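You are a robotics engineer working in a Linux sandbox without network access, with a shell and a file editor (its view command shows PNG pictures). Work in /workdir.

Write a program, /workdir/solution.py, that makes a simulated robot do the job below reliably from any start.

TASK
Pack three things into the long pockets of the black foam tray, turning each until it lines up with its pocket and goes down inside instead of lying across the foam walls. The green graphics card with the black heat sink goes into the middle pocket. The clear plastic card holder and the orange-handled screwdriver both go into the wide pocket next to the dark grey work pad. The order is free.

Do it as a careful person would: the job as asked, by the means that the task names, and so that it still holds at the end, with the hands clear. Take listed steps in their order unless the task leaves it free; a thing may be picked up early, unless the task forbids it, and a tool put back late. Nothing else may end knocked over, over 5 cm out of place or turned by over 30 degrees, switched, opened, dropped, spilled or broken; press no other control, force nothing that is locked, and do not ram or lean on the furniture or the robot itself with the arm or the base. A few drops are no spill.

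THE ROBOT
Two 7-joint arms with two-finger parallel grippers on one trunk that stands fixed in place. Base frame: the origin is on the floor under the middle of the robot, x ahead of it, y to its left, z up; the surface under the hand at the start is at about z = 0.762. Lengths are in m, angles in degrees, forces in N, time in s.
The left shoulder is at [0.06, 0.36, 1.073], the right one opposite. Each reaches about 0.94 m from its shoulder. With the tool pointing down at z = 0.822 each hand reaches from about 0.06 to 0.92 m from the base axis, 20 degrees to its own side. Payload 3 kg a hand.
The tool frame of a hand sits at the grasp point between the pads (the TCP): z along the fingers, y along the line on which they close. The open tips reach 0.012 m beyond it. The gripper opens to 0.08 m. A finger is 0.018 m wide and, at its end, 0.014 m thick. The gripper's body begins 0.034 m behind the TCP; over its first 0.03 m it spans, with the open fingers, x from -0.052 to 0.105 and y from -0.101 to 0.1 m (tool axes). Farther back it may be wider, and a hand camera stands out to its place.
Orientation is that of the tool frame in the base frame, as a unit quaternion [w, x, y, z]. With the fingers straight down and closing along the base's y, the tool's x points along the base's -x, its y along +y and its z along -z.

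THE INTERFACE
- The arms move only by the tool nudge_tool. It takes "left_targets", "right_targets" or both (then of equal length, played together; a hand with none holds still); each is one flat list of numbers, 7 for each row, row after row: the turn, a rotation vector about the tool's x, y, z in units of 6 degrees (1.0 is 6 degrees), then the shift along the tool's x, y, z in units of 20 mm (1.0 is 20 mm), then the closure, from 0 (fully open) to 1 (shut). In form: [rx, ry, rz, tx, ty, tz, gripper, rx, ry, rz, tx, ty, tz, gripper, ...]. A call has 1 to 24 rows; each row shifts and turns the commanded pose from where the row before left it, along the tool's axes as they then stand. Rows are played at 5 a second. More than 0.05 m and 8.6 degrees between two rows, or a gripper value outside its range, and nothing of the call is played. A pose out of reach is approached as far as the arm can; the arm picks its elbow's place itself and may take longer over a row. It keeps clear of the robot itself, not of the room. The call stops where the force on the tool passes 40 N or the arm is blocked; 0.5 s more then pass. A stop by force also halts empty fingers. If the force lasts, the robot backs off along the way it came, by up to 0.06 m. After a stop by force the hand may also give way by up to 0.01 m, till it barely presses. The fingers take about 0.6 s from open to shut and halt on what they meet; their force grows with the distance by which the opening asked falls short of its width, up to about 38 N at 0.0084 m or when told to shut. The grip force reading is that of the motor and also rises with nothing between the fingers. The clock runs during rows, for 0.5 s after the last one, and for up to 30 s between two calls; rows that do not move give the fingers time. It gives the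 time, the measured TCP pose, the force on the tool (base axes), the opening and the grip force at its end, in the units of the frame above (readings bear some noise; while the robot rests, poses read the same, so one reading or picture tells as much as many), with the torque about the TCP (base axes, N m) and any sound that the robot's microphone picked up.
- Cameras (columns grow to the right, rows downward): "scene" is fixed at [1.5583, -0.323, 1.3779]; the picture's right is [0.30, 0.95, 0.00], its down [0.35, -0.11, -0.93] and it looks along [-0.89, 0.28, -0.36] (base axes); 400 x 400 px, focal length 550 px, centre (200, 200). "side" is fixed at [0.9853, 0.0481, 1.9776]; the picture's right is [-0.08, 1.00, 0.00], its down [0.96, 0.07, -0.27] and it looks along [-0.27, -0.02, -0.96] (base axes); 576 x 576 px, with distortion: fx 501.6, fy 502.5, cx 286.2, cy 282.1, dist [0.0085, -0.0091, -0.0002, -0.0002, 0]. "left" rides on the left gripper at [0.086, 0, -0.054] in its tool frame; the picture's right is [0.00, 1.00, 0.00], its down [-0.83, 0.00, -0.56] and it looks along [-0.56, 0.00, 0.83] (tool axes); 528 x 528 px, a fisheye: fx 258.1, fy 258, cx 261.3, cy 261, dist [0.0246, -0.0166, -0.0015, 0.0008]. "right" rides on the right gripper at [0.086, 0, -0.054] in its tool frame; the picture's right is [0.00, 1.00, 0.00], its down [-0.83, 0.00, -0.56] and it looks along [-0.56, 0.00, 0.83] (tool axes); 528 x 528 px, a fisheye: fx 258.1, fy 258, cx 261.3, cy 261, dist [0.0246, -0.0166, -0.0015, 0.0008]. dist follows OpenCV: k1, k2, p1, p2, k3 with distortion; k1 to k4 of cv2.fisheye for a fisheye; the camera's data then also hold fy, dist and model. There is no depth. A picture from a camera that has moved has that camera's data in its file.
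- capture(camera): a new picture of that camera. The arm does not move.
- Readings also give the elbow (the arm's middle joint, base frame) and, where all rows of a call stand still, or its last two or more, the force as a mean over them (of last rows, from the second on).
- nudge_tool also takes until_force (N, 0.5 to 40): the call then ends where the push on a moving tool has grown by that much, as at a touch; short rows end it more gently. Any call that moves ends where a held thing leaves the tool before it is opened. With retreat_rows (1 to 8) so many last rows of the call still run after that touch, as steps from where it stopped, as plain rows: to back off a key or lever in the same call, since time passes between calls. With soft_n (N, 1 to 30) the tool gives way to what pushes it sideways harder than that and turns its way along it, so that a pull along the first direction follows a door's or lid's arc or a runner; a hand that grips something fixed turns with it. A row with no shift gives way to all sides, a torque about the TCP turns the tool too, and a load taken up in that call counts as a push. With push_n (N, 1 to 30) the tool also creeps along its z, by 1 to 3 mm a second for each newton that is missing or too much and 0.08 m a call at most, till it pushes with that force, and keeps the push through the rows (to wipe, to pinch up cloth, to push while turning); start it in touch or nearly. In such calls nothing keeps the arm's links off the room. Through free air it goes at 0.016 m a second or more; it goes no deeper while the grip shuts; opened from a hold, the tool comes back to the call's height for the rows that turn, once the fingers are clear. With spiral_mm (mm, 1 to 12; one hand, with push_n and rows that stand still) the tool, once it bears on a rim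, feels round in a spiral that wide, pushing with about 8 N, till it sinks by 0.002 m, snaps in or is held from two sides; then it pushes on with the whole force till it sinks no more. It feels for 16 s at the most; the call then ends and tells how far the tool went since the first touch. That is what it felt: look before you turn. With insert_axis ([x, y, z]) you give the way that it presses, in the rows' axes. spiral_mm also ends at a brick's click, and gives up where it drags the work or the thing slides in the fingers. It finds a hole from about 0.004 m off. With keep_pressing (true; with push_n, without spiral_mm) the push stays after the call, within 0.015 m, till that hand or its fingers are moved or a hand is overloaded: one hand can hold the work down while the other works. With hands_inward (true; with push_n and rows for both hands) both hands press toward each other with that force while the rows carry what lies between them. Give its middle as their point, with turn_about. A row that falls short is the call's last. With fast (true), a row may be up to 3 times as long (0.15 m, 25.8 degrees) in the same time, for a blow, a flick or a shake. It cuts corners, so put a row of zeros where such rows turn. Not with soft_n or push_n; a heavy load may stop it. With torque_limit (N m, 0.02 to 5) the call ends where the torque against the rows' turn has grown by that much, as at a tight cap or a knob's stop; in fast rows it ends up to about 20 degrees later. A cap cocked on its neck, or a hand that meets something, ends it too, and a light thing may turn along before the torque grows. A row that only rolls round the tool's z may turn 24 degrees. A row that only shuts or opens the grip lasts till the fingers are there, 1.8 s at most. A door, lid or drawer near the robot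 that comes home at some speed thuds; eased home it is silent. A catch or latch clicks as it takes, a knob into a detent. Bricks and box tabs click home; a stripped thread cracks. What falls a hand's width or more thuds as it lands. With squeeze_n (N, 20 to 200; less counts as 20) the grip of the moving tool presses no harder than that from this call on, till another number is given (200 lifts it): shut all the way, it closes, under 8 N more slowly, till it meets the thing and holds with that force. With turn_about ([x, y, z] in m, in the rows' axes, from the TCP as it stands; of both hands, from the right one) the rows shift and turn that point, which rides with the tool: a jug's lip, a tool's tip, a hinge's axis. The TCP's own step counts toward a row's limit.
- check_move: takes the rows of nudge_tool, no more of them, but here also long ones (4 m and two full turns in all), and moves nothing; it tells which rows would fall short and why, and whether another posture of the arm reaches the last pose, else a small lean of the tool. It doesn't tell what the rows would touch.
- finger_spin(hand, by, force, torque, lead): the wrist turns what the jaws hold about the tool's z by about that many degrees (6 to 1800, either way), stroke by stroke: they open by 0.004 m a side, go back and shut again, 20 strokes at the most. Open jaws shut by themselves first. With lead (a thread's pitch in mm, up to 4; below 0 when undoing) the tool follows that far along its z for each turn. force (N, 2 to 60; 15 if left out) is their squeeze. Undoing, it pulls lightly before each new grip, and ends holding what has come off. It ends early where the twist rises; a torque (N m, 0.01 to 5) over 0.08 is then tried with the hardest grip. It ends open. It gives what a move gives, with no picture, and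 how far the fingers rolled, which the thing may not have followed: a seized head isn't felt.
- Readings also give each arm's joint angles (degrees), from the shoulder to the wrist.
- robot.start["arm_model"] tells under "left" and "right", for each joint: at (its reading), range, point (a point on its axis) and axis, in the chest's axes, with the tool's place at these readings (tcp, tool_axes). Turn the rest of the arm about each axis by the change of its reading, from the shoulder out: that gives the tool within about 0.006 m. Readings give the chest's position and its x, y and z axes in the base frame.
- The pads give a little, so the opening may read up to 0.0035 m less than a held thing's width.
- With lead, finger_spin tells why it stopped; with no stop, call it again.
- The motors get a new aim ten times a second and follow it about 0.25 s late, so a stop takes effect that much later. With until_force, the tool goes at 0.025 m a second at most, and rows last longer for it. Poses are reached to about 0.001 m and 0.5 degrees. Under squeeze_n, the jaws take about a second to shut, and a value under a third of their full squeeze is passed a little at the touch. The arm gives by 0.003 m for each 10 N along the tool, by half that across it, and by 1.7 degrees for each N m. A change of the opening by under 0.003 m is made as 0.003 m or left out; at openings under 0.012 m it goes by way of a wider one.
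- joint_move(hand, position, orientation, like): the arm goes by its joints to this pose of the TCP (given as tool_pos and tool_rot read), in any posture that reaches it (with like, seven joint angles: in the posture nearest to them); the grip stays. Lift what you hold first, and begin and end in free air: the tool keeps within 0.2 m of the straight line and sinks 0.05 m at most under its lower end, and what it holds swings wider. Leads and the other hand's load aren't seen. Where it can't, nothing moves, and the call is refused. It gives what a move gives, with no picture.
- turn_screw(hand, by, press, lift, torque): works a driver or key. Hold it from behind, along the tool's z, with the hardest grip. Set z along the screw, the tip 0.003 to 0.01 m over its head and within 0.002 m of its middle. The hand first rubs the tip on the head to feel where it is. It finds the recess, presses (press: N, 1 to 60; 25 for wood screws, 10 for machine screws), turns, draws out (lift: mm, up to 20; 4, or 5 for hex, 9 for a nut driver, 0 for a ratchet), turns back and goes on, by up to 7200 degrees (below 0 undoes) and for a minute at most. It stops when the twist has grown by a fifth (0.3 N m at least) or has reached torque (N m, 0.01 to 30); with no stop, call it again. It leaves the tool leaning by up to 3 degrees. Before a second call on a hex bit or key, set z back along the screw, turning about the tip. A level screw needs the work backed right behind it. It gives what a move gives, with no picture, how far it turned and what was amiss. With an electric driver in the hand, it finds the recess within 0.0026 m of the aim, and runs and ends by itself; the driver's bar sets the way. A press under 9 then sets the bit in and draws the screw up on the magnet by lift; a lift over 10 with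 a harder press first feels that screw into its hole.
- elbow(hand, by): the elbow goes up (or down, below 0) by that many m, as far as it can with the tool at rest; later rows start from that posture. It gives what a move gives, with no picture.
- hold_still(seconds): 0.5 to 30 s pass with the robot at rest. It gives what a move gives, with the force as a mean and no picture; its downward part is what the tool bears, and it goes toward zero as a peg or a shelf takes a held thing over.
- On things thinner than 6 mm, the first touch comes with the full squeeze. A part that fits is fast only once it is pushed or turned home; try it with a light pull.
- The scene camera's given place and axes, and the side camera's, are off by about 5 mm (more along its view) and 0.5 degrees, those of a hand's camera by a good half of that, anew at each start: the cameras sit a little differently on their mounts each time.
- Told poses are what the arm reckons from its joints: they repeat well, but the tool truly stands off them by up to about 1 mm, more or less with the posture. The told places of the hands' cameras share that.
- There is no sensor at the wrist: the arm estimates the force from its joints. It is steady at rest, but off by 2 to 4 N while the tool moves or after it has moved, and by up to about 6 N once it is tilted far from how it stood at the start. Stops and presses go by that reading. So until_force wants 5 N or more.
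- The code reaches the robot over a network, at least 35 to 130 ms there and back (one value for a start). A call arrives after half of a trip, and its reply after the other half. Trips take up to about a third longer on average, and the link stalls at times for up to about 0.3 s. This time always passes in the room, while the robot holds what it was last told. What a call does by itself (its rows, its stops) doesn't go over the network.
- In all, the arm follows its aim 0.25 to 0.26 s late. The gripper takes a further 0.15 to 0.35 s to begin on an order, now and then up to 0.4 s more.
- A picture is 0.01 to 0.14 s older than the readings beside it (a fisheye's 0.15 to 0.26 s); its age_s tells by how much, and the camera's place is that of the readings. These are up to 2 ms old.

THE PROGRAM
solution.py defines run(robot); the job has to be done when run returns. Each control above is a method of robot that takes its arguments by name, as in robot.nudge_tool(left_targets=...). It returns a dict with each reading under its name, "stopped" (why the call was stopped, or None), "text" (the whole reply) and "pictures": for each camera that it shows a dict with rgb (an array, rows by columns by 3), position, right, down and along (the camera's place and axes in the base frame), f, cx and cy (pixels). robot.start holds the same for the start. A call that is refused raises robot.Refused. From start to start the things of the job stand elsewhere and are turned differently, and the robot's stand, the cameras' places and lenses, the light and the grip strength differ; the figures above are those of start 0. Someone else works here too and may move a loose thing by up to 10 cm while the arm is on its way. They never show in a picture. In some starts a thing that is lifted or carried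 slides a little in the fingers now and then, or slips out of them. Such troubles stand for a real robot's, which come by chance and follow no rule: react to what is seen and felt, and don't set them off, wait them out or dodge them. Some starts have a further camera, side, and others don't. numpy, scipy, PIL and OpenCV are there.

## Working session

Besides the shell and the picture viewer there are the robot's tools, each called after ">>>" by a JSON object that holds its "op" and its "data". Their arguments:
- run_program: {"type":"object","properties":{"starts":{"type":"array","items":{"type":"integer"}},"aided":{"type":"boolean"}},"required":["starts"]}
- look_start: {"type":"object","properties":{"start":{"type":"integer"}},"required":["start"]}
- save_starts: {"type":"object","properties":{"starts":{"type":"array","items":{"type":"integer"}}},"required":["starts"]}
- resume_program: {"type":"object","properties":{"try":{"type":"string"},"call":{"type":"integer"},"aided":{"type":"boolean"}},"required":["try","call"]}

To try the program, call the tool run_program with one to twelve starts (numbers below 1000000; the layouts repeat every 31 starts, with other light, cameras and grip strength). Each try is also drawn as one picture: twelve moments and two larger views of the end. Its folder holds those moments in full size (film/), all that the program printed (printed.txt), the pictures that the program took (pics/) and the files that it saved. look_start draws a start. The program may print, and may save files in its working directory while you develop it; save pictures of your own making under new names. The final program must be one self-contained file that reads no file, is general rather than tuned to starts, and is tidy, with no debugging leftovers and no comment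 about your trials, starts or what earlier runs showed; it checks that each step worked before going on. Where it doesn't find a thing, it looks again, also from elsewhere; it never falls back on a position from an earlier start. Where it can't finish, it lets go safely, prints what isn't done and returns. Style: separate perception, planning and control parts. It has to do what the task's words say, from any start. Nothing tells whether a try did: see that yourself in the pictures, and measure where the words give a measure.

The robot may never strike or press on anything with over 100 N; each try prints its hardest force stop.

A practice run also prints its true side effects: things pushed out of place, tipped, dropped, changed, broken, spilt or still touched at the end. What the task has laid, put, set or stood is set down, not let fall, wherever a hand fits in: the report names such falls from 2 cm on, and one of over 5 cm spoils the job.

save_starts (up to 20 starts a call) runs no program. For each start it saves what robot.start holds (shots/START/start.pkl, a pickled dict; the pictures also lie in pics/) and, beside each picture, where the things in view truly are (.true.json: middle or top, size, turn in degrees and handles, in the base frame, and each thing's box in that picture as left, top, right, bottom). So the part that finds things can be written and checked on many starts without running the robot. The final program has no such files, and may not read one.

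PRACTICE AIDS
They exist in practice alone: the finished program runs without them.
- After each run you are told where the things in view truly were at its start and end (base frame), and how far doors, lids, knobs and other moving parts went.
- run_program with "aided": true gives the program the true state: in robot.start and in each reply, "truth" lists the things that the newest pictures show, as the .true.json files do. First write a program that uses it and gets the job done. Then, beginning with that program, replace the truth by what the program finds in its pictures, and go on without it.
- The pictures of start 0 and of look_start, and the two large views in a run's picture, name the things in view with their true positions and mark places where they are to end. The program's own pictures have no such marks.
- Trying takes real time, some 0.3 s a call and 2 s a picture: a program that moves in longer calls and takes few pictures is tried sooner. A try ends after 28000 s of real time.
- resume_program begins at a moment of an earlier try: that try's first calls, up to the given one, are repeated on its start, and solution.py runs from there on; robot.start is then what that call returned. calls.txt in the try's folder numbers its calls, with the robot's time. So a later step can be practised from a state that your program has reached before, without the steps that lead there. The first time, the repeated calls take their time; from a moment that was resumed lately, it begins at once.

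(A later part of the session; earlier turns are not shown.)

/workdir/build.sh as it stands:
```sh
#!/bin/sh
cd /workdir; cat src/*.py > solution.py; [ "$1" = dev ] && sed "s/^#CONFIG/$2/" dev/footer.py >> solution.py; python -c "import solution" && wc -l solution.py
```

>>> {"op": "run_program", "data": {"starts": [143,200,201,202,203,204,205,206,207,208,209,210]}}

```text
start 143: the program ran to its end; ended at 274 s after 108 calls; force stops 0; side effects: none; picture: runs/022_start143/film.png
truly, at the start (base frame, m): graphics card middle [0.618, 0.092, 0.77], turned -135.0 degrees; foam tray cable pocket top [0.781, -0.423, 0.777], turned -135.0 degrees; cross screwdriver middle [0.904, -0.164, 0.871], turned -47.0 degrees; foam tray screw pocket top [0.883, -0.322, 0.777], turned -135.0 degrees; clear card holder middle [0.816, 0.159, 0.784], turned -104.0 degrees; side panel middle [0.634, -0.464, 0.935], turned 45.0 degrees; card slot cover middle [0.93, -0.017, 0.921], turned -132.0 degrees; wide drive power plug middle [0.678, -0.341, 0.78], turned 52.0 degrees
truly, at the end (base frame, m): graphics card middle [0.65, -0.292, 0.788], turned 135.0 degrees; foam tray cable pocket top [0.781, -0.423, 0.777], turned -135.0 degrees; cross screwdriver middle [0.812, -0.222, 0.792], turned -37.0 degrees; foam tray screw pocket top [0.883, -0.322, 0.777], turned -135.0 degrees; clear card holder middle [0.839, -0.281, 0.803], turned 49.0 degrees; side panel middle [0.634, -0.464, 0.935], turned 45.0 degrees
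truly, parts that move: fan rotor turns from 0 (shut) to 360 (open) degrees: -0 at the start, -0 to -0 on the way, -0 at the end; processor fan rotor turns from 0 (shut) to 360 (open) degrees: -0 at the start, -0 to -0 on the way, -0 at the end; power supply fan rotor turns from 0 (shut) to 360 (open) degrees: 0 at the start, 0 to 0 on the way, 0 at the end
   stop c56: in row 7 (left hand): the held thing left the tool; the commanded pose i F [-0.6, 1.0, -1.6] w 0.0 z 0.8261
Trouble with the card holder: it has slipped.
All three things are packed.
time 273.5 calls 108 cpu 52

start 200: the program ran to its end; ended at 198 s after 83 calls; force stops 0; side effects: none; picture: runs/022_start200/film.png
truly, at the start (base frame, m): graphics card middle [0.583, 0.057, 0.77], turned -135.0 degrees; foam tray cable pocket top [0.746, -0.458, 0.777], turned -135.0 degrees; cross screwdriver middle [0.869, -0.199, 0.871], turned -47.0 degrees; foam tray screw pocket top [0.847, -0.357, 0.777], turned -135.0 degrees; clear card holder middle [0.705, 0.16, 0.784], turned -75.0 degrees; side panel middle [0.599, -0.499, 0.935], turned 45.0 degrees; wide drive power plug middle [0.643, -0.377, 0.78], turned 52.0 degrees; drive power cable middle [0.694, -0.425, 0.779]; card slot cover middle [0.894, -0.052, 0.921], turned -132.0 degrees; data plug middle [0.708, -0.365, 0.78], turned 50.0 degrees
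truly, at the end (base frame, m): graphics card middle [0.611, -0.329, 0.788], turned 134.0 degrees; foam tray cable pocket top [0.746, -0.458, 0.777], turned -135.0 degrees; cross screwdriver middle [0.761, -0.267, 0.79], turned -44.0 degrees; foam tray screw pocket top [0.847, -0.357, 0.777], turned -135.0 degrees; clear card holder middle [0.826, -0.317, 0.81], turned -134.0 degrees; side panel middle [0.599, -0.499, 0.935], turned 45.0 degrees
truly, parts that move: fan rotor turns from 0 (shut) to 360 (open) degrees: -0 at the start, -0 to -0 on the way, -0 at the end; processor fan rotor turns from 0 (shut) to 360 (open) degrees: -0 at the start, -0 to -0 on the way, -0 at the end; power supply fan rotor turns from 0 (shut) to 360 (open) degrees: 0 at the start, 0 to 0 on the way, 0 at the end
All three things are packed.
time 197.6 calls 83 cpu 42

start 201: the program ran to its end; ended at 257 s after 97 calls; force stops 0; side effects: none; picture: runs/022_start201/film.png
truly, at the start (base frame, m): graphics card middle [0.654, 0.128, 0.77], turned -135.0 degrees; foam tray cable pocket top [0.816, -0.388, 0.777], turned -135.0 degrees; cross screwdriver middle [0.94, -0.129, 0.871], turned -47.0 degrees; foam tray screw pocket top [0.918, -0.286, 0.777], turned -135.0 degrees; clear card holder middle [0.84, 0.234, 0.784], turned -128.0 degrees; side panel middle [0.67, -0.429, 0.935], turned 45.0 degrees; wide drive power plug middle [0.713, -0.306, 0.78], turned 52.0 degrees; drive power cable middle [0.765, -0.354, 0.779]; data plug middle [0.779, -0.294, 0.78], turned 50.0 degrees
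truly, at the end (base frame, m): graphics card middle [0.68, -0.26, 0.788], turned 134.0 degrees; foam tray cable pocket top [0.816, -0.388, 0.777], turned -135.0 degrees; cross screwdriver middle [0.83, -0.203, 0.789], turned -46.0 degrees; foam tray screw pocket top [0.918, -0.286, 0.777], turned -135.0 degrees; clear card holder middle [0.876, -0.245, 0.811], turned -139.0 degrees; side panel middle [0.67, -0.429, 0.935], turned 45.0 degrees
truly, parts that move: fan rotor turns from 0 (shut) to 360 (open) degrees: -0 at the start, -0 to -0 on the way, -0 at the end; processor fan rotor turns from 0 (shut) to 360 (open) degrees: -0 at the start, -0 to -0 on the way, -0 at the end; power supply fan rotor turns from 0 (shut) to 360 (open) degrees: 0 at the start, 0 to 0 on the way, 0 at the end
Trouble with the card holder: it is no longer where it was.
All three things are packed.
time 256.6 calls 97 cpu 47

start 202: the program ran to its end; ended at 295 s after 122 calls; force stops 0; side effects: none; picture: runs/022_start202/film.png
truly, at the start (base frame, m): graphics card middle [0.654, 0.128, 0.77], turned -135.0 degrees; foam tray cable pocket top [0.816, -0.388, 0.777], turned -135.0 degrees; cross screwdriver middle [0.94, -0.129, 0.871], turned -47.0 degrees; foam tray screw pocket top [0.918, -0.286, 0.777], turned -135.0 degrees; clear card holder middle [0.855, 0.271, 0.784], turned 17.0 degrees; side panel middle [0.67, -0.429, 0.935], turned 45.0 degrees; wide drive power plug middle [0.713, -0.306, 0.78], turned 52.0 degrees; data plug middle [0.779, -0.294, 0.78], turned 50.0 degrees; drive power cable middle [0.765, -0.354, 0.779]
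truly, at the end (base frame, m): graphics card middle [0.681, -0.259, 0.788], turned 134.0 degrees; foam tray cable pocket top [0.816, -0.388, 0.777], turned -135.0 degrees; cross screwdriver middle [0.835, -0.186, 0.789], turned -39.0 degrees; foam tray screw pocket top [0.918, -0.286, 0.777], turned -135.0 degrees; clear card holder middle [0.876, -0.256, 0.805], turned -135.0 degrees; side panel middle [0.67, -0.429, 0.935], turned 45.0 degrees
truly, parts that move: fan rotor turns from 0 (shut) to 360 (open) degrees: -0 at the start, -0 to -0 on the way, -0 at the end; processor fan rotor turns from 0 (shut) to 360 (open) degrees: -0 at the start, -0 to -0 on the way, -0 at the end; power supply fan rotor turns from 0 (shut) to 360 (open) degrees: 0 at the start, 0 to 0 on the way, 0 at the end
   stop c77: in row 10 (right hand): the held thing left the tool; the commanded pose F [-0.3, -0.3, 1.9] w 0.0 z 0.9461
Trouble with the card holder: it has slipped.
   stop c91: in row 4 (right hand): the held thing left the tool; the commanded pose  F [0.1, -2.1, 0.9] w 0.0 z 0.9365
Trouble with the card holder: it has slipped.
All three things are packed.
time 294.5 calls 122 cpu 58

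start 203: the program ran to its end; ended at 243 s after 98 calls; force stops 0; side effects: none; picture: runs/022_start203/film.png
truly, at the start (base frame, m): graphics card middle [0.583, 0.057, 0.77], turned -135.0 degrees; foam tray cable pocket top [0.746, -0.458, 0.777], turned -135.0 degrees; cross screwdriver middle [0.869, -0.199, 0.871], turned -47.0 degrees; foam tray screw pocket top [0.847, -0.357, 0.777], turned -135.0 degrees; clear card holder middle [0.779, 0.163, 0.784], turned 105.0 degrees; side panel middle [0.599, -0.499, 0.935], turned 45.0 degrees; wide drive power plug middle [0.643, -0.377, 0.78], turned 52.0 degrees
truly, at the end (base frame, m): graphics card middle [0.611, -0.329, 0.788], turned 135.0 degrees; foam tray cable pocket top [0.746, -0.458, 0.777], turned -135.0 degrees; cross screwdriver middle [0.792, -0.249, 0.793], turned -42.0 degrees; foam tray screw pocket top [0.847, -0.357, 0.777], turned -135.0 degrees; clear card holder middle [0.789, -0.304, 0.803], turned 45.0 degrees; side panel middle [0.599, -0.499, 0.935], turned 45.0 degrees
truly, parts that move: fan rotor turns from 0 (shut) to 360 (open) degrees: -0 at the start, -0 to -0 on the way, -0 at the end; processor fan rotor turns from 0 (shut) to 360 (open) degrees: -0 at the start, -0 to -0 on the way, -0 at the end; power supply fan rotor turns from 0 (shut) to 360 (open) degrees: 0 at the start, 0 to 0 on the way, 0 at the end
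All three things are packed.
time 242.6 calls 98 cpu 48

start 204: the program ran to its end; ended at 212 s after 83 calls; force stops 0; side effects: none; picture: runs/022_start204/film.png
truly, at the start (base frame, m): graphics card middle [0.654, 0.057, 0.77], turned -135.0 degrees; foam tray cable pocket top [0.816, -0.459, 0.777], turned -135.0 degrees; cross screwdriver middle [0.94, -0.199, 0.871], turned -47.0 degrees; foam tray screw pocket top [0.918, -0.357, 0.777], turned -135.0 degrees; clear card holder middle [0.802, 0.079, 0.784], turned -136.0 degrees; side panel middle [0.67, -0.499, 0.935], turned 45.0 degrees; card slot cover middle [0.965, -0.052, 0.921], turned -132.0 degrees
truly, at the end (base frame, m): graphics card middle [0.685, -0.325, 0.788], turned 133.0 degrees; foam tray cable pocket top [0.816, -0.459, 0.777], turned -135.0 degrees; cross screwdriver middle [0.828, -0.276, 0.79], turned -52.0 degrees; foam tray screw pocket top [0.918, -0.357, 0.777], turned -135.0 degrees; clear card holder middle [0.878, -0.323, 0.81], turned -133.0 degrees; side panel middle [0.67, -0.499, 0.935], turned 45.0 degrees
truly, parts that move: fan rotor turns from 0 (shut) to 360 (open) degrees: -0 at the start, -0 to -0 on the way, -0 at the end; processor fan rotor turns from 0 (shut) to 360 (open) degrees: -0 at the start, -0 to -0 on the way, -0 at the end; power supply fan rotor turns from 0 (shut) to 360 (open) degrees: 0 at the start, 0 to 0 on the way, 0 at the end
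Trouble with the card holder: it is no longer where it was.
All three things are packed.
time 211.9 calls 83 cpu 47

start 205: the program ran to its end; ended at 235 s after 92 calls; force stops 0; side effects: none; picture: runs/022_start205/film.png
truly, at the start (base frame, m): graphics card middle [0.618, 0.092, 0.77], turned -135.0 degrees; foam tray cable pocket top [0.781, -0.423, 0.777], turned -135.0 degrees; cross screwdriver middle [0.904, -0.164, 0.871], turned -47.0 degrees; foam tray screw pocket top [0.883, -0.322, 0.777], turned -135.0 degrees; clear card holder middle [0.816, 0.159, 0.784], turned -104.0 degrees; side panel middle [0.634, -0.464, 0.935], turned 45.0 degrees; card slot cover middle [0.93, -0.017, 0.921], turned -132.0 degrees; wide drive power plug middle [0.678, -0.341, 0.78], turned 52.0 degrees; data plug middle [0.744, -0.33, 0.78], turned 50.0 degrees; drive power cable middle [0.73, -0.389, 0.779]
truly, at the end (base frame, m): graphics card middle [0.649, -0.294, 0.788], turned 137.0 degrees; foam tray cable pocket top [0.781, -0.423, 0.777], turned -135.0 degrees; cross screwdriver middle [0.778, -0.242, 0.792], turned -59.0 degrees; foam tray screw pocket top [0.883, -0.322, 0.777], turned -135.0 degrees; clear card holder middle [0.844, -0.294, 0.803], turned -135.0 degrees; side panel middle [0.634, -0.464, 0.935], turned 45.0 degrees
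truly, parts that move: fan rotor turns from 0 (shut) to 360 (open) degrees: -0 at the start, -0 to -0 on the way, -0 at the end; processor fan rotor turns from 0 (shut) to 360 (open) degrees: -0 at the start, -0 to -0 on the way, -0 at the end; power supply fan rotor turns from 0 (shut) to 360 (open) degrees: 0 at the start, 0 to 0 on the way, 0 at the end
All three things are packed.
time 235.3 calls 92 cpu 46

start 206: the program ran to its end; ended at 224 s after 92 calls; force stops 0; side effects: none; picture: runs/022_start206/film.png
truly, at the start (base frame, m): graphics card middle [0.654, 0.128, 0.77], turned -135.0 degrees; foam tray cable pocket top [0.816, -0.388, 0.777], turned -135.0 degrees; cross screwdriver middle [0.94, -0.128, 0.871], turned -47.0 degrees; foam tray screw pocket top [0.918, -0.286, 0.777], turned -135.0 degrees; clear card holder middle [0.753, 0.226, 0.784], turned -55.0 degrees; side panel middle [0.67, -0.429, 0.935], turned 45.0 degrees; wide drive power plug middle [0.713, -0.306, 0.78], turned 52.0 degrees; drive power cable middle [0.765, -0.354, 0.779]; data plug middle [0.779, -0.294, 0.78], turned 50.0 degrees
truly, at the end (base frame, m): graphics card middle [0.678, -0.26, 0.788], turned 134.0 degrees; foam tray cable pocket top [0.816, -0.388, 0.777], turned -135.0 degrees; cross screwdriver middle [0.845, -0.184, 0.79], turned -32.0 degrees; foam tray screw pocket top [0.918, -0.286, 0.777], turned -135.0 degrees; clear card holder middle [0.877, -0.25, 0.806], turned -135.0 degrees; side panel middle [0.67, -0.429, 0.935], turned 45.0 degrees
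truly, parts that move: fan rotor turns from 0 (shut) to 360 (open) degrees: -0 at the start, -0 to -0 on the way, -0 at the end; processor fan rotor turns from 0 (shut) to 360 (open) degrees: -0 at the start, -0 to -0 on the way, -0 at the end
All three things are packed.
time 224.0 calls 92 cpu 43

start 207: the program ran to its end; ended at 183 s after 70 calls; force stops 0; side effects: none; picture: runs/022_start207/film.png
truly, at the start (base frame, m): graphics card middle [0.583, 0.057, 0.77], turned -135.0 degrees; foam tray cable pocket top [0.746, -0.459, 0.777], turned -135.0 degrees; cross screwdriver middle [0.869, -0.199, 0.871], turned -47.0 degrees; foam tray screw pocket top [0.847, -0.357, 0.777], turned -135.0 degrees; clear card holder middle [0.705, 0.09, 0.784], turned -122.0 degrees; side panel middle [0.599, -0.499, 0.935], turned 45.0 degrees; wide drive power plug middle [0.643, -0.377, 0.78], turned 52.0 degrees
truly, at the end (base frame, m): graphics card middle [0.611, -0.329, 0.788], turned 135.0 degrees; foam tray cable pocket top [0.746, -0.459, 0.777], turned -135.0 degrees; cross screwdriver middle [0.751, -0.282, 0.797], turned -56.0 degrees; foam tray screw pocket top [0.847, -0.357, 0.777], turned -135.0 degrees; clear card holder middle [0.812, -0.326, 0.803], turned -132.0 degrees; side panel middle [0.599, -0.499, 0.935], turned 45.0 degrees
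truly, parts that move: fan rotor turns from 0 (shut) to 360 (open) degrees: -0 at the start, -0 to -0 on the way, -0 at the end; processor fan rotor turns from 0 (shut) to 360 (open) degrees: -0 at the start, -0 to -0 on the way, -0 at the end; power supply fan rotor turns from 0 (shut) to 360 (open) degrees: 0 at the start, 0 to 0 on the way, 0 at the end
All three things are packed.
time 182.5 calls 70 cpu 37

start 208: the program ran to its end; ended at 251 s after 102 calls; force stops 0; side effects: none; picture: runs/022_start208/film.png
truly, at the start (base frame, m): graphics card middle [0.618, 0.163, 0.77], turned -135.0 degrees; foam tray cable pocket top [0.781, -0.352, 0.777], turned -135.0 degrees; cross screwdriver middle [0.904, -0.093, 0.871], turned -47.0 degrees; foam tray screw pocket top [0.882, -0.251, 0.777], turned -135.0 degrees; clear card holder middle [0.845, 0.291, 0.784], turned 26.0 degrees; side panel middle [0.634, -0.393, 0.935], turned 45.0 degrees; wide drive power plug middle [0.678, -0.271, 0.78], turned 52.0 degrees; card slot cover middle [0.93, 0.054, 0.921], turned -132.0 degrees; data plug middle [0.744, -0.259, 0.78], turned 50.0 degrees; drive power cable middle [0.73, -0.319, 0.779]
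truly, at the end (base frame, m): graphics card middle [0.642, -0.228, 0.788], turned 133.0 degrees; foam tray cable pocket top [0.781, -0.352, 0.777], turned -135.0 degrees; cross screwdriver middle [0.825, -0.165, 0.792], turned -44.0 degrees; foam tray screw pocket top [0.882, -0.251, 0.777], turned -135.0 degrees; clear card holder middle [0.826, -0.2, 0.803], turned 46.0 degrees; side panel middle [0.634, -0.393, 0.935], turned 45.0 degrees
truly, parts that move: fan rotor turns from 0 (shut) to 360 (open) degrees: -0 at the start, -0 to -0 on the way, -0 at the end; processor fan rotor turns from 0 (shut) to 360 (open) degrees: -0 at the start, -0 to -0 on the way, -0 at the end; power supply fan rotor turns from 0 (shut) to 360 (open) degrees: 0 at the start, 0 to 0 on the way, 0 at the end
Trouble with the card holder: it is no longer where it was.
All three things are packed.
time 250.9 calls 102 cpu 55

start 209: the program ran to its end; ended at 416 s after 168 calls; force stops 0; side effects: none; picture: runs/022_start209/film.png
truly, at the start (base frame, m): graphics card middle [0.654, 0.128, 0.77], turned -135.0 degrees; foam tray cable pocket top [0.816, -0.388, 0.777], turned -135.0 degrees; cross screwdriver middle [0.94, -0.128, 0.871], turned -47.0 degrees; foam tray screw pocket top [0.918, -0.286, 0.777], turned -135.0 degrees; clear card holder middle [0.788, 0.211, 0.784], turned 88.0 degrees; side panel middle [0.67, -0.429, 0.935], turned 45.0 degrees; wide drive power plug middle [0.713, -0.306, 0.78], turned 52.0 degrees; drive power cable middle [0.765, -0.354, 0.779]; data plug middle [0.779, -0.294, 0.78], turned 50.0 degrees
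truly, at the end (base frame, m): graphics card middle [0.679, -0.258, 0.788], turned 135.0 degrees; foam tray cable pocket top [0.816, -0.388, 0.777], turned -135.0 degrees; cross screwdriver middle [0.843, -0.205, 0.789], turned -44.0 degrees; foam tray screw pocket top [0.918, -0.286, 0.777], turned -135.0 degrees; clear card holder middle [0.891, -0.246, 0.811], turned -138.0 degrees; side panel middle [0.67, -0.429, 0.935], turned 45.0 degrees
truly, parts that move: fan rotor turns from 0 (shut) to 360 (open) degrees: -0 at the start, -0 to -0 on the way, -0 at the end; processor fan rotor turns from 0 (shut) to 360 (open) degrees: -0 at the start, -0 to -0 on the way, -0 at the end; power supply fan rotor turns from 0 (shut) to 360 (open) degrees: 0 at the start, 0 to 0 on the way, 0 at the end
Trouble with the card holder: it is no longer where it was.
Trouble with the card holder: it cannot be packed as it is held.
All three things are packed.
time 415.5 calls 168 cpu 73

start 210: the program ran to its end; ended at 248 s after 103 calls; force stops 0; side effects: none; picture: runs/022_start210/film.png
truly, at the start (base frame, m): graphics card middle [0.689, 0.092, 0.77], turned -135.0 degrees; foam tray cable pocket top [0.852, -0.423, 0.777], turned -135.0 degrees; cross screwdriver middle [0.975, -0.164, 0.871], turned -47.0 degrees; foam tray screw pocket top [0.953, -0.322, 0.777], turned -135.0 degrees; clear card holder middle [0.801, 0.215, 0.784], turned 21.0 degrees; side panel middle [0.705, -0.464, 0.935], turned 45.0 degrees; wide drive power plug middle [0.749, -0.342, 0.78], turned 52.0 degrees
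truly, at the end (base frame, m): graphics card middle [0.712, -0.297, 0.788], turned 134.0 degrees; foam tray cable pocket top [0.852, -0.423, 0.777], turned -135.0 degrees; cross screwdriver middle [0.874, -0.229, 0.788], turned -31.0 degrees; foam tray screw pocket top [0.953, -0.322, 0.777], turned -135.0 degrees; clear card holder middle [0.91, -0.288, 0.806], turned -134.0 degrees; side panel middle [0.705, -0.464, 0.935], turned 45.0 degrees
truly, parts that move: fan rotor turns from 0 (shut) to 360 (open) degrees: -0 at the start, -0 to -0 on the way, -0 at the end; processor fan rotor turns from 0 (shut) to 360 (open) degrees: -0 at the start, -0 to -0 on the way, -0 at the end; power supply fan rotor turns from 0 (shut) to 360 (open) degrees: 0 at the start, 0 to 0 on the way, 0 at the end
Trouble with the card holder: it is no longer where it was.
All three things are packed.
time 247.8 calls 103 cpu 43
```

```bash
cd /workdir/dev; cat ends.py | head -40; python ends.py 22; grep -n "holder\|Trouble\|!!" ../runs/022_start209/trace.txt | cut -c1-230 | tail -45
```

```text
from lg import *
import os
def rect(e,z=.785,xs=(-0.03,0.42),ys=(-0.215,0.07),k=1100):
    v=V(e); X,Y=np.meshgrid(np.arange(xs[0],xs[1],1/k),np.arange(ys[1],ys[0],-1/k))
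    P=np.stack([X,Y,np.full_like(X,z)],-1).reshape(-1,3)
    px=v.pixels(apply(inverse(v.camera),P)).reshape(*X.shape,2)
    im=cv2.remap(e['picture']['rgb'],px,None,cv2.INTER_CUBIC); return (255*(im/255)**.75).astype(np.uint8)
ims=[]
for d in sorted(glob.glob(f'/workdir/runs/{int(sys.argv[1]):03d}_*')):
    if not os.path.exists(d+'/log.pkl'): continue
    im=rect(pickle.load(open(d+'/log.pkl','rb'))[-1]); cv2.putText(im,d.split('start')[1],(5,20),0,.6,(255,255,0),1); ims.append(im)
sheet(ims,4)
4:[0s c0] sight: card holder True [-174.7, 257.8, 762.0] ypr[-138.4, 0.0, 0.0] [0.55, 0.34, 0.55, 0.29, 0.55, 0.3, 0.33, 0.32, 0.35, 0.28, 0.3, 0.26, 0.55, 0.55] (5.2)
10:[21s c5] sight: card holder False [-175.5, 257.8, 762.0] ypr[-137.7, 0.0, 0.0] [0.24, 0.2, 0.19, 0.16, 0.12, 0.17, 0.17, 0.15, 0.18, 0.22, 0.18, 0.19, 0.26, 0.21, 0.0, 0.0] (0.5)
44:[140s c52] sight: card holder True [-176.1, 262.1, 762.0] ypr[-136.5, 0.0, 0.0] [0.78, 0.77, 0.78, 0.53, 0.35, 0.32, 0.32, 0.31, 0.31, 0.32, 0.35, 0.29, 0.78, 0.78, 0.78, 0.78] (1.1)
49:[152s c57] fit_held: card holder change [-1.0, 0.0, 0.2] ypr[-0.3, 0.8, -0.4] [0.50] w 0.0192 (0.6)
53:[167s c63] sight: card holder True [-165.3, 84.9, 762.0] ypr[-80.3, 0.0, 0.0] [0.8, 0.8, 0.47, 0.28, 0.8, 0.3, 0.36, 0.37, 0.3, 0.29, 0.28, 0.3, 0.8, 0.8, 0.8, 0.8] (1.2)
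58:[184s c69] sight: card holder False [-165.3, 84.9, 762.0] ypr[-80.3, 0.0, 0.0] [0.33, 0.24, 0.26, 0.2, 0.2, 0.31, 0.25, 0.27, 0.25, 0.38, 0.27, 0.28, 0.38, 0.35, 0.11, 0.16] (1.0)
59:Trouble with the card holder: it is no longer where it was.
62:[190s c73] sight: card holder False [-165.3, 84.9, 762.0] ypr[-80.3, 0.0, 0.0] [0.6, 0.28, 0.26, 0.25, 0.23, 0.22, 0.28, 0.3, 0.28, 0.24, 0.24, 0.32, 0.6, 0.31, 0.14, 0.14] (1.2)
63:[190s c73] sight: card holder False [-165.3, 84.9, 762.0] ypr[-80.3, 0.0, 0.0] [0.6, 0.23, 0.12, 0.23, 0.23, 0.07, 0.16, 0.25, 0.25, 0.11, 0.03, 0.07, 0.6, 0.18, 0.33, 0.34, 0.42, 0.42, 0.43, 0.41, 0.44, 0.42, 0.41, 0.41, 0.4, 
66:[206s c77] sight: card holder True [-120.7, 145.9, 762.0] ypr[-81.4, 0.0, 0.0] [0.84, 0.61, 0.35, 0.32, 0.33, 0.29, 0.37, 0.42, 0.32, 0.22, 0.3, 0.37, 0.85, 0.61, 0.06, 0.06] (1.5)
69:[225s c82] sight: card holder True [-121.3, 151.4, 762.0] ypr[-80.6, 0.0, 0.0] [0.76, 0.51, 0.76, 0.28, 0.37, 0.26, 0.31, 0.24, 0.24, 0.35, 0.34, 0.19, 0.76, 0.76, 0.76, 0.76] (1.0)
74:[237s c87] fit_held: card holder change [-0.1, 0.3, 0.2] ypr[-0.4, 0.7, -0.3] [0.47] w 0.0192 (0.4)
78:[250s c93] sight: card holder True [-132.4, 85.0, 762.0] ypr[-80.1, 0.0, 0.0] [0.81, 0.81, 0.5, 0.34, 0.32, 0.21, 0.36, 0.34, 0.27, 0.29, 0.37, 0.21, 0.81, 0.81, 0.81, 0.81] (0.8)
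83:[266s c99] sight: card holder True [-132.0, 78.5, 762.0] ypr[-80.4, 0.0, 0.0] [0.8, 0.53, 0.8, 0.3, 0.32, 0.23, 0.31, 0.27, 0.32, 0.32, 0.3, 0.23, 0.81, 0.8, 0.8, 0.81] (0.9)
88:[279s c105] fit_held: card holder change [-1.1, -0.2, 0.8] ypr[-0.3, 0.7, -0.7] [0.55] w 0.0192 (0.4)
90:[287s c109] fit_held: card holder change [-0.7, -0.3, 0.7] ypr[0.1, -0.1, 0.2] [0.57] w 0.0192 (0.5)
94:[291s c112] fit_held: card holder change [-0.0, 0.1, 0.1] ypr[-0.0, -0.2, 0.0] [0.62] w 0.0192 (0.4)
100:[309s c120] sight: card holder True [181.4, 1.0, 798.1] ypr[-6.0, 4.7, -25.0] [0.17, 0.21, 0.26, 0.19, 0.21, 0.24, 0.18, 0.28, 0.23, 0.29, 0.28, 0.27, 0.31, 0.25, 0.26, 0.61] (0.9)
103:[315s c123] sight: card holder True [181.3, 0.0, 800.5] ypr[-4.9, 6.3, -25.9] [0.22, 0.35, 0.22, 0.22, 0.26, 0.23, 0.17, 0.21, 0.14, 0.26, 0.28, 0.23, 0.39, 0.37, 0.22, 0.68, 0.68] (0.9)
108:[327s c128] fit_held: card holder change [1.8, -0.1, 1.5] ypr[-0.1, 1.2, 0.4] [0.43] w 0.0195 (0.4)
110:[333s c132] fit_held: card holder change [-2.3, -0.1, 2.7] ypr[-0.7, 6.1, -0.7] [0.60] w 0.0195 (0.4)
112:Trouble with the card holder: it cannot be packed as it is held.
114:[333s c133] fit_held: card holder change [-0.3, -0.6, 0.3] ypr[0.3, -0.0, 0.3] [0.61] w 0.0195 (0.4)
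118:[360s c144] sight: card holder True [-133.3, -30.0, 762.0] ypr[-1.3, 0.0, 0.0] [0.7, 0.37, 0.7, 0.29, 0.49, 0.19, 0.42, 0.33, 0.42, 0.37, 0.23, 0.25, 0.71, 0.71, 0.7, 0.71] (0.9)
121:[366s c147] sight: card holder True [-133.9, -30.1, 762.0] ypr[-1.2, 0.0, 0.0] [0.73, 0.72, 0.3, 0.73, 0.72, 0.73, 0.27, 0.22, 0.26, 0.31, 0.25, 0.26, 0.72, 0.69, 0.72, 0.72] (0.8)
126:[378s c152] fit_held: card holder change [-0.3, -0.3, 0.5] ypr[0.0, 1.0, -0.5] [0.52] w 0.0194 (0.5)
128:[384s c155] fit_held: card holder change [-0.4, -0.1, 0.5] ypr[0.0, -0.2, 0.1] [0.51] w 0.0194 (0.4)
133:[402s c163] sight: card holder True [220.3, 5.3, 787.9] ypr[-3.8, 0.8, -13.0] [0.5, 0.5, 0.5, 0.51, 0.3, 0.5, 0.34, 0.39, 0.24, 0.35, 0.37, 0.38, 0.85, 0.85, 0.57, 0.85, 0.85] (0.8)
137:[406s c165] sight: card holder True [214.9, -0.0, 791.0] ypr[-3.6, 1.8, -13.1] [0.52, 0.3, 0.22, 0.52, 0.29, 0.25, 0.23, 0.36, 0.29, 0.27, 0.27, 0.26, 0.72, 0.73, 0.52, 0.73, 0.73] (0.9)
```

View /workdir/dev/m.png

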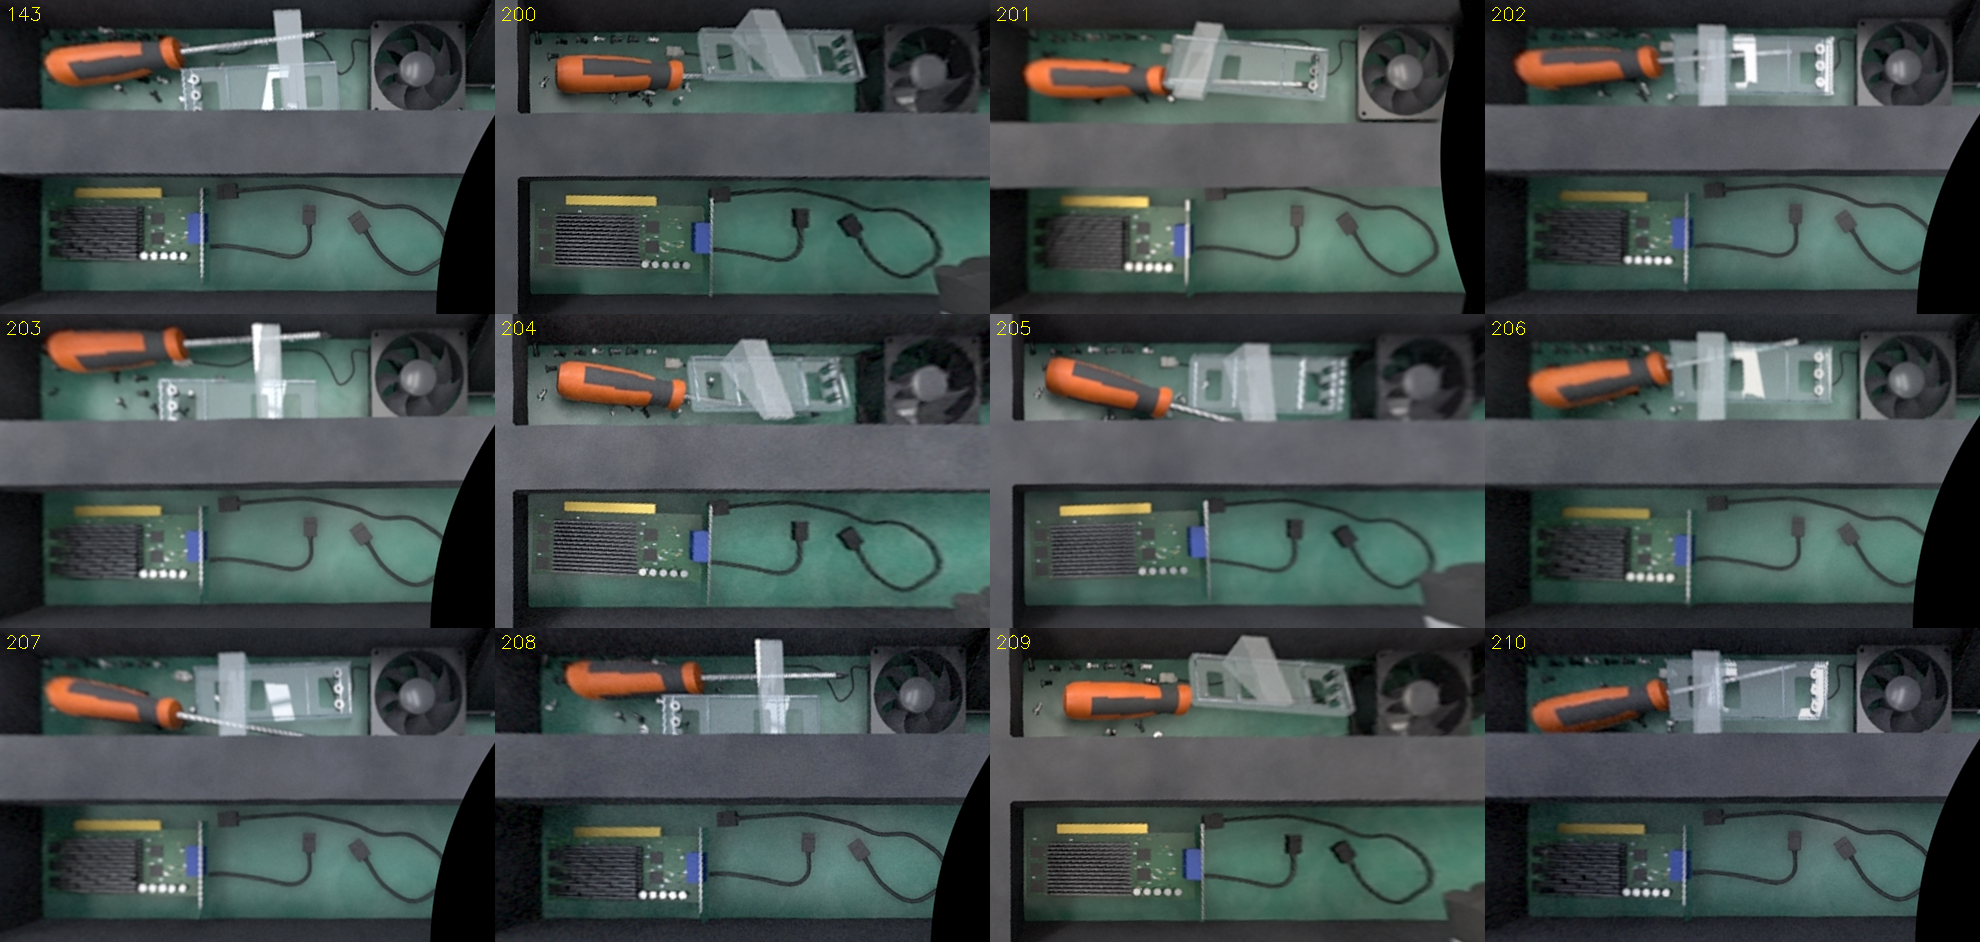

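```bash
cd /workdir/dev; sed -n 26,44p ../runs/022_start209/trace.txt | cut -c1-230; echo ...; sed -n 86,137p ../runs/022_start209/trace.txt | cut -c1-230
```

```text
[78s c29] sight: graphics card True [78.3, -147.1, 779.2] ypr[179.6, 0.7, 1.2] [0.54, 0.52, 0.27, 0.18, 0.19, 0.52, 0.55, 0.55, 0.45, 0.55, 0.57] (0.6)
[78s c29] plan_transfer: right cost 9.8 grasp [-36.9, -1.8, 8.0] ypr[171.3, 43.5, -18.1] open 0.043 spot None (5.0)
[87s c32] look: #5 right tool [27.1, 123.8, 926.6] ypr[168.9, 41.0, -17.8] q [33.0, 57.0, -8.0, 61.0, -44.0, 47.0, -74.0] (0.0)
[87s c32] sight: screwdriver True [106.5, 131.0, 873.1] ypr[-2.9, 2.5, -0.0] [0.59, 0.74, 0.37, 0.32, 0.45, 0.34, 0.72, 0.61, 0.7, 0.61] (0.4)
[87s c32] plan_transfer: right cost 8.1 grasp [-31.7, -1.8, 8.0] ypr[178.0, 36.9, -16.3] open 0.043 spot None (1.5)
[95s c34] creep: True short 1.0 F [-1.3, -0.6, 0.6] w 0.0426 (0.0)
[97s c35] shut: w 0.0276 (0.0)
[100s c37] look: #6 right tool [39.2, 119.4, 929.4] ypr[175.2, 34.4, -16.5] q [27.0, 54.0, -3.0, 64.0, -40.0, 42.0, -83.0] (0.0)
[100s c37] fit_held: screwdriver change [0.6, -0.2, 2.1] ypr[-0.6, -0.3, 0.4] [0.51] w 0.0276 (0.1)
[103s c39] look: #7 right tool [73.0, 1.3, 956.4] ypr[179.0, 27.7, -0.9] q [20.0, 38.0, 1.0, 85.0, -34.0, 50.0, -93.0] (0.0)
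[103s c39] fit_held: screwdriver change [3.2, -0.1, -0.1] ypr[-0.1, 2.4, 0.1] [0.64] w 0.0276 (0.1)
[103s c39] rims_offset: 1.6 (0.0)
[105s c40] plan_descent: cost 1.3 thing [105.1, 1.3, 816.3] ypr[0.9, 11.2, 1.2] tool [71.1, 0.4, 830.7] ypr[179.6, 12.8, -1.0] swing 12 (0.0)
[113s c42] creep: True short 0.6 F [-0.6, -0.5, 1.1] w 0.0274 (0.0)
[123s c47] look: #8 right tool [67.6, 2.4, 959.0] ypr[179.6, 12.6, -0.9] q [12.0, 40.0, 10.0, 79.0, -21.0, 57.0, -105.0] (0.0)
[123s c47] sight: screwdriver True [92.9, 1.9, 792.6] ypr[0.7, 2.5, 0.0] [0.66, 0.16, 0.44, 0.66, 0.66, 0.57, 0.67, 0.67, 0.64, 0.67, 0.65] (0.6)
[123s c47] plan_transfer: left cost 8.7 grasp [-29.0, -8.0, 35.0] ypr[90.0, 0.0, 0.0] open 0.045 spot [-165.3, 84.7, 762.0] ypr[-80.0, 0.0, 0.0] (2.4)
[140s c52] look: #9 left tool [-159.9, 284.6, 855.8] ypr[-47.6, 0.1, -0.0] q [12.0, 56.0, -1.0, 64.0, 1.0, 60.0, -82.0] (0.0)
[140s c52] sight: card holder True [-176.1, 262.1, 762.0] ypr[-136.5, 0.0, 0.0] [0.78, 0.77, 0.78, 0.53, 0.35, 0.32, 0.32, 0.31, 0.31, 0.32, 0.35, 0.29, 0.78, 0.78, 0.78, 0.78] (1.1)
...
[276s c103] shut: w 0.0192 (0.0)
[279s c105] look: #19 right tool [-144.9, 104.8, 857.0] ypr[9.6, -0.0, -0.3] q [26.0, 60.0, 14.0, 57.0, -14.0, 64.0, 76.0] (0.0)
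[279s c105] fit_held: card holder change [-1.1, -0.2, 0.8] ypr[-0.3, 0.7, -0.7] [0.55] w 0.0192 (0.4)
[287s c109] look: #20 right tool [183.9, -10.6, 947.3] ypr[91.1, -4.3, -10.4] q [-3.0, 52.0, 22.0, 63.0, -27.0, 60.0, -24.0] (0.0)
[287s c109] fit_held: card holder change [-0.7, -0.3, 0.7] ypr[0.1, -0.1, 0.2] [0.57] w 0.0192 (0.5)
[287s c109] rims_offset: -2.3 (0.0)
[290s] elbow right pred [1.0, 57.0, 22.0, 51.0, -23.0, 76.0, -22.0] real [1.0, 57.0, 22.0, 51.0, -23.0, 76.0, -22.0] sw 18 -> [1.0, 57.0, 22.0, 51.0, -23.0, 76.0, -22.0] sw 18 dt 1.5 moved 0.2
[291s c112] look: #21 right tool [150.3, -6.7, 947.1] ypr[86.9, 2.9, -3.4] q [1.0, 57.0, 22.0, 51.0, -23.0, 76.0, -22.0] (0.0)
[291s c112] fit_held: card holder change [-0.0, 0.1, 0.1] ypr[-0.0, -0.2, 0.0] [0.62] w 0.0192 (0.4)
[291s c112] rims_offset: 0.2 (0.0)
[293s] elbow right pred [1.0, 58.0, 22.0, 50.0, -22.0, 77.0, -23.0] real [1.0, 58.0, 22.0, 49.0, -22.0, 78.0, -22.0] sw 19 -> [9.0, 56.0, 5.0, 50.0, -7.0, 76.0, -27.0] sw 4 dt 1.3 moved 0.4
[294s c114] plan_descent: cost 6.6 thing [181.8, -1.9, 806.0] ypr[-2.8, -1.4, -2.9] tool [151.2, -8.4, 842.3] ypr[87.0, 2.5, -1.8] swing 0 (0.0)
[301s c116] creep: True short 0.4 F [-1.0, -1.6, -1.0] w 0.0192 (0.0)
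[309s c120] look: #22 right tool [151.1, -7.4, 944.7] ypr[87.0, 2.4, -1.5] q [9.0, 56.0, 5.0, 50.0, -7.0, 75.0, -28.0] (0.0)
[309s c120] sight: card holder True [181.4, 1.0, 798.1] ypr[-6.0, 4.7, -25.0] [0.17, 0.21, 0.26, 0.19, 0.21, 0.24, 0.18, 0.28, 0.23, 0.29, 0.28, 0.27, 0.31, 0.25, 0.26, 0.61] (0.9)
[309s c120] plan_transfer: right cost 7.1 grasp [-29.0, -8.0, 35.0] ypr[93.7, -31.8, -7.1] open 0.045 spot None (2.6)
[315s c123] look: #23 right tool [154.6, 4.3, 895.6] ypr[86.5, -7.2, -0.8] q [6.0, 54.0, 8.0, 63.0, -4.0, 56.0, -29.0] (0.0)
[315s c123] sight: card holder True [181.3, 0.0, 800.5] ypr[-4.9, 6.3, -25.9] [0.22, 0.35, 0.22, 0.22, 0.26, 0.23, 0.17, 0.21, 0.14, 0.26, 0.28, 0.23, 0.39, 0.37, 0.22, 0.68, 0.68] (0.9)
[315s c123] plan_transfer: right cost 9.2 grasp [-29.0, -8.0, 35.0] ypr[90.0, -40.0, 0.0] open 0.045 spot None (0.3)
[322s c125] creep: True short 1.2 F [-0.8, -1.6, -0.1] w 0.045 (0.0)
[324s c126] shut: w 0.0195 (0.0)
[327s c128] look: #24 right tool [161.5, -3.5, 895.5] ypr[83.4, -14.0, 6.3] q [-0.0, 52.0, 13.0, 69.0, 3.0, 51.0, -34.0] (0.0)
[327s c128] fit_held: card holder change [1.8, -0.1, 1.5] ypr[-0.1, 1.2, 0.4] [0.43] w 0.0195 (0.4)
[333s c132] look: #25 right tool [184.9, -6.1, 959.3] ypr[95.5, -25.7, -9.7] q [-3.0, 42.0, 15.0, 83.0, 1.0, 30.0, -43.0] (0.0)
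[333s c132] fit_held: card holder change [-2.3, -0.1, 2.7] ypr[-0.7, 6.1, -0.7] [0.60] w 0.0195 (0.4)
[333s c132] rims_offset: 0.7 (0.0)
Trouble with the card holder: it cannot be packed as it is held.
[333s c133] look: #26 right tool [184.9, -6.9, 959.3] ypr[95.5, -25.7, -9.7] q [-3.0, 42.0, 15.0, 83.0, 1.0, 30.0, -43.0] (0.0)
[333s c133] fit_held: card holder change [-0.3, -0.6, 0.3] ypr[0.3, -0.0, 0.3] [0.61] w 0.0195 (0.4)
[343s c136] plan_descent: cost 14.5 thing [-133.0, -29.0, 762.0] ypr[0.0, 0.0, 0.0] tool [-162.9, -40.6, 800.4] ypr[89.3, -47.3, 0.6] swing None (0.0)
[348s c137] creep: True short 0.9 F [-1.5, 0.0, 2.1] w 0.0195 (0.0)
[360s c144] look: #27 right tool [-132.7, -44.6, 949.8] ypr[89.9, -0.2, 0.1] q [32.0, 22.0, -2.0, 107.0, 1.0, 51.0, -14.0] (0.0)
[360s c144] sight: card holder True [-133.3, -30.0, 762.0] ypr[-1.3, 0.0, 0.0] [0.7, 0.37, 0.7, 0.29, 0.49, 0.19, 0.42, 0.33, 0.42, 0.37, 0.23, 0.25, 0.71, 0.71, 0.7, 0.71] (0.9)
[360s c144] plan_transfer: right cost 4.7 grasp [-29.0, -8.0, 35.0] ypr[90.0, -8.0, 0.0] open 0.045 spot None (1.6)
[366s c147] look: #28 right tool [-163.0, -44.7, 857.0] ypr[88.6, -7.7, 0.1] q [35.0, 28.0, -1.0, 116.0, 4.0, 28.0, -13.0] (0.0)
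[366s c147] sight: card holder True [-133.9, -30.1, 762.0] ypr[-1.2, 0.0, 0.0] [0.73, 0.72, 0.3, 0.73, 0.72, 0.73, 0.27, 0.22, 0.26, 0.31, 0.25, 0.26, 0.72, 0.69, 0.72, 0.72] (0.8)
[366s c147] plan_transfer: right cost 3.4 grasp [-29.0, -8.0, 35.0] ypr[90.0, -8.0, 0.0] open 0.045 spot None (0.2)
[372s c149] creep: True short 0.7 F [-1.5, -0.7, 0.2] w 0.0445 (0.0)
[374s c150] shut: w 0.0194 (0.0)
[378s c152] look: #29 right tool [-163.2, -44.3, 856.5] ypr[88.6, -8.1, -0.1] q [35.0, 28.0, -1.0, 116.0, 4.0, 28.0, -12.0] (0.0)
[378s c152] fit_held: card holder change [-0.3, -0.3, 0.5] ypr[0.0, 1.0, -0.5] [0.52] w 0.0194 (0.5)
[384s c155] look: #30 right tool [187.3, -6.4, 944.1] ypr[89.9, -9.8, -7.0] q [12.0, 49.0, -4.0, 66.0, 4.0, 53.0, -37.0] (0.0)
[384s c155] fit_held: card holder change [-0.4, -0.1, 0.5] ypr[0.0, -0.2, 0.1] [0.51] w 0.0194 (0.4)
[384s c155] rims_offset: -0.4 (0.0)
[386s c156] plan_descent: cost 3.1 thing [221.3, 1.2, 797.6] ypr[-0.4, -4.9, 2.9] tool [189.0, -9.2, 830.3] ypr[90.7, -11.7, -5.4] swing 0 (0.0)
[393s c158] creep: True short 0.8 F [-0.7, -0.1, 0.7] w 0.0194 (0.0)
[402s c163] look: #31 right tool [189.4, -7.8, 945.0] ypr[90.6, -11.9, -5.2] q [11.0, 49.0, -4.0, 67.0, 7.0, 52.0, -40.0] (0.0)
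[402s c163] sight: card holder True [220.3, 5.3, 787.9] ypr[-3.8, 0.8, -13.0] [0.5, 0.5, 0.5, 0.51, 0.3, 0.5, 0.34, 0.39, 0.24, 0.35, 0.37, 0.38, 0.85, 0.85, 0.57, 0.85, 0.85] (0.8)
[406s c165] look: #32 right tool [115.2, -84.2, 988.9] ypr[15.1, 0.1, 0.0] q [27.0, 33.0, -21.0, 86.0, 13.0, 64.0, 33.0] (0.0)
[406s c165] sight: graphics card True [82.9, -149.0, 777.0] ypr[180.0, 0.0, 0.0] [0.55, 0.27, 0.56, 0.18, 0.23, 0.21, 0.56, 0.57, 0.55, 0.57] (0.5)
[406s c165] sight: screwdriver True [91.8, 1.0, 792.6] ypr[-1.2, 2.5, 0.0] [0.72, 0.49, 0.21, 0.35, 0.24, 0.72, 0.8, 0.8, 0.72, 0.8] (0.4)
[406s c165] sight: card holder True [214.9, -0.0, 791.0] ypr[-3.6, 1.8, -13.1] [0.52, 0.3, 0.22, 0.52, 0.29, 0.25, 0.23, 0.36, 0.29, 0.27, 0.27, 0.26, 0.72, 0.73, 0.52, 0.73, 0.73] (0.9)
```

```bash
cd /workdir; cp -r src src_bak7; ./build.sh dev "DROP=dict(name='card holder',n=1,modes=['cross','cross','high','hover'])"
```

```text
1778 solution.py
```

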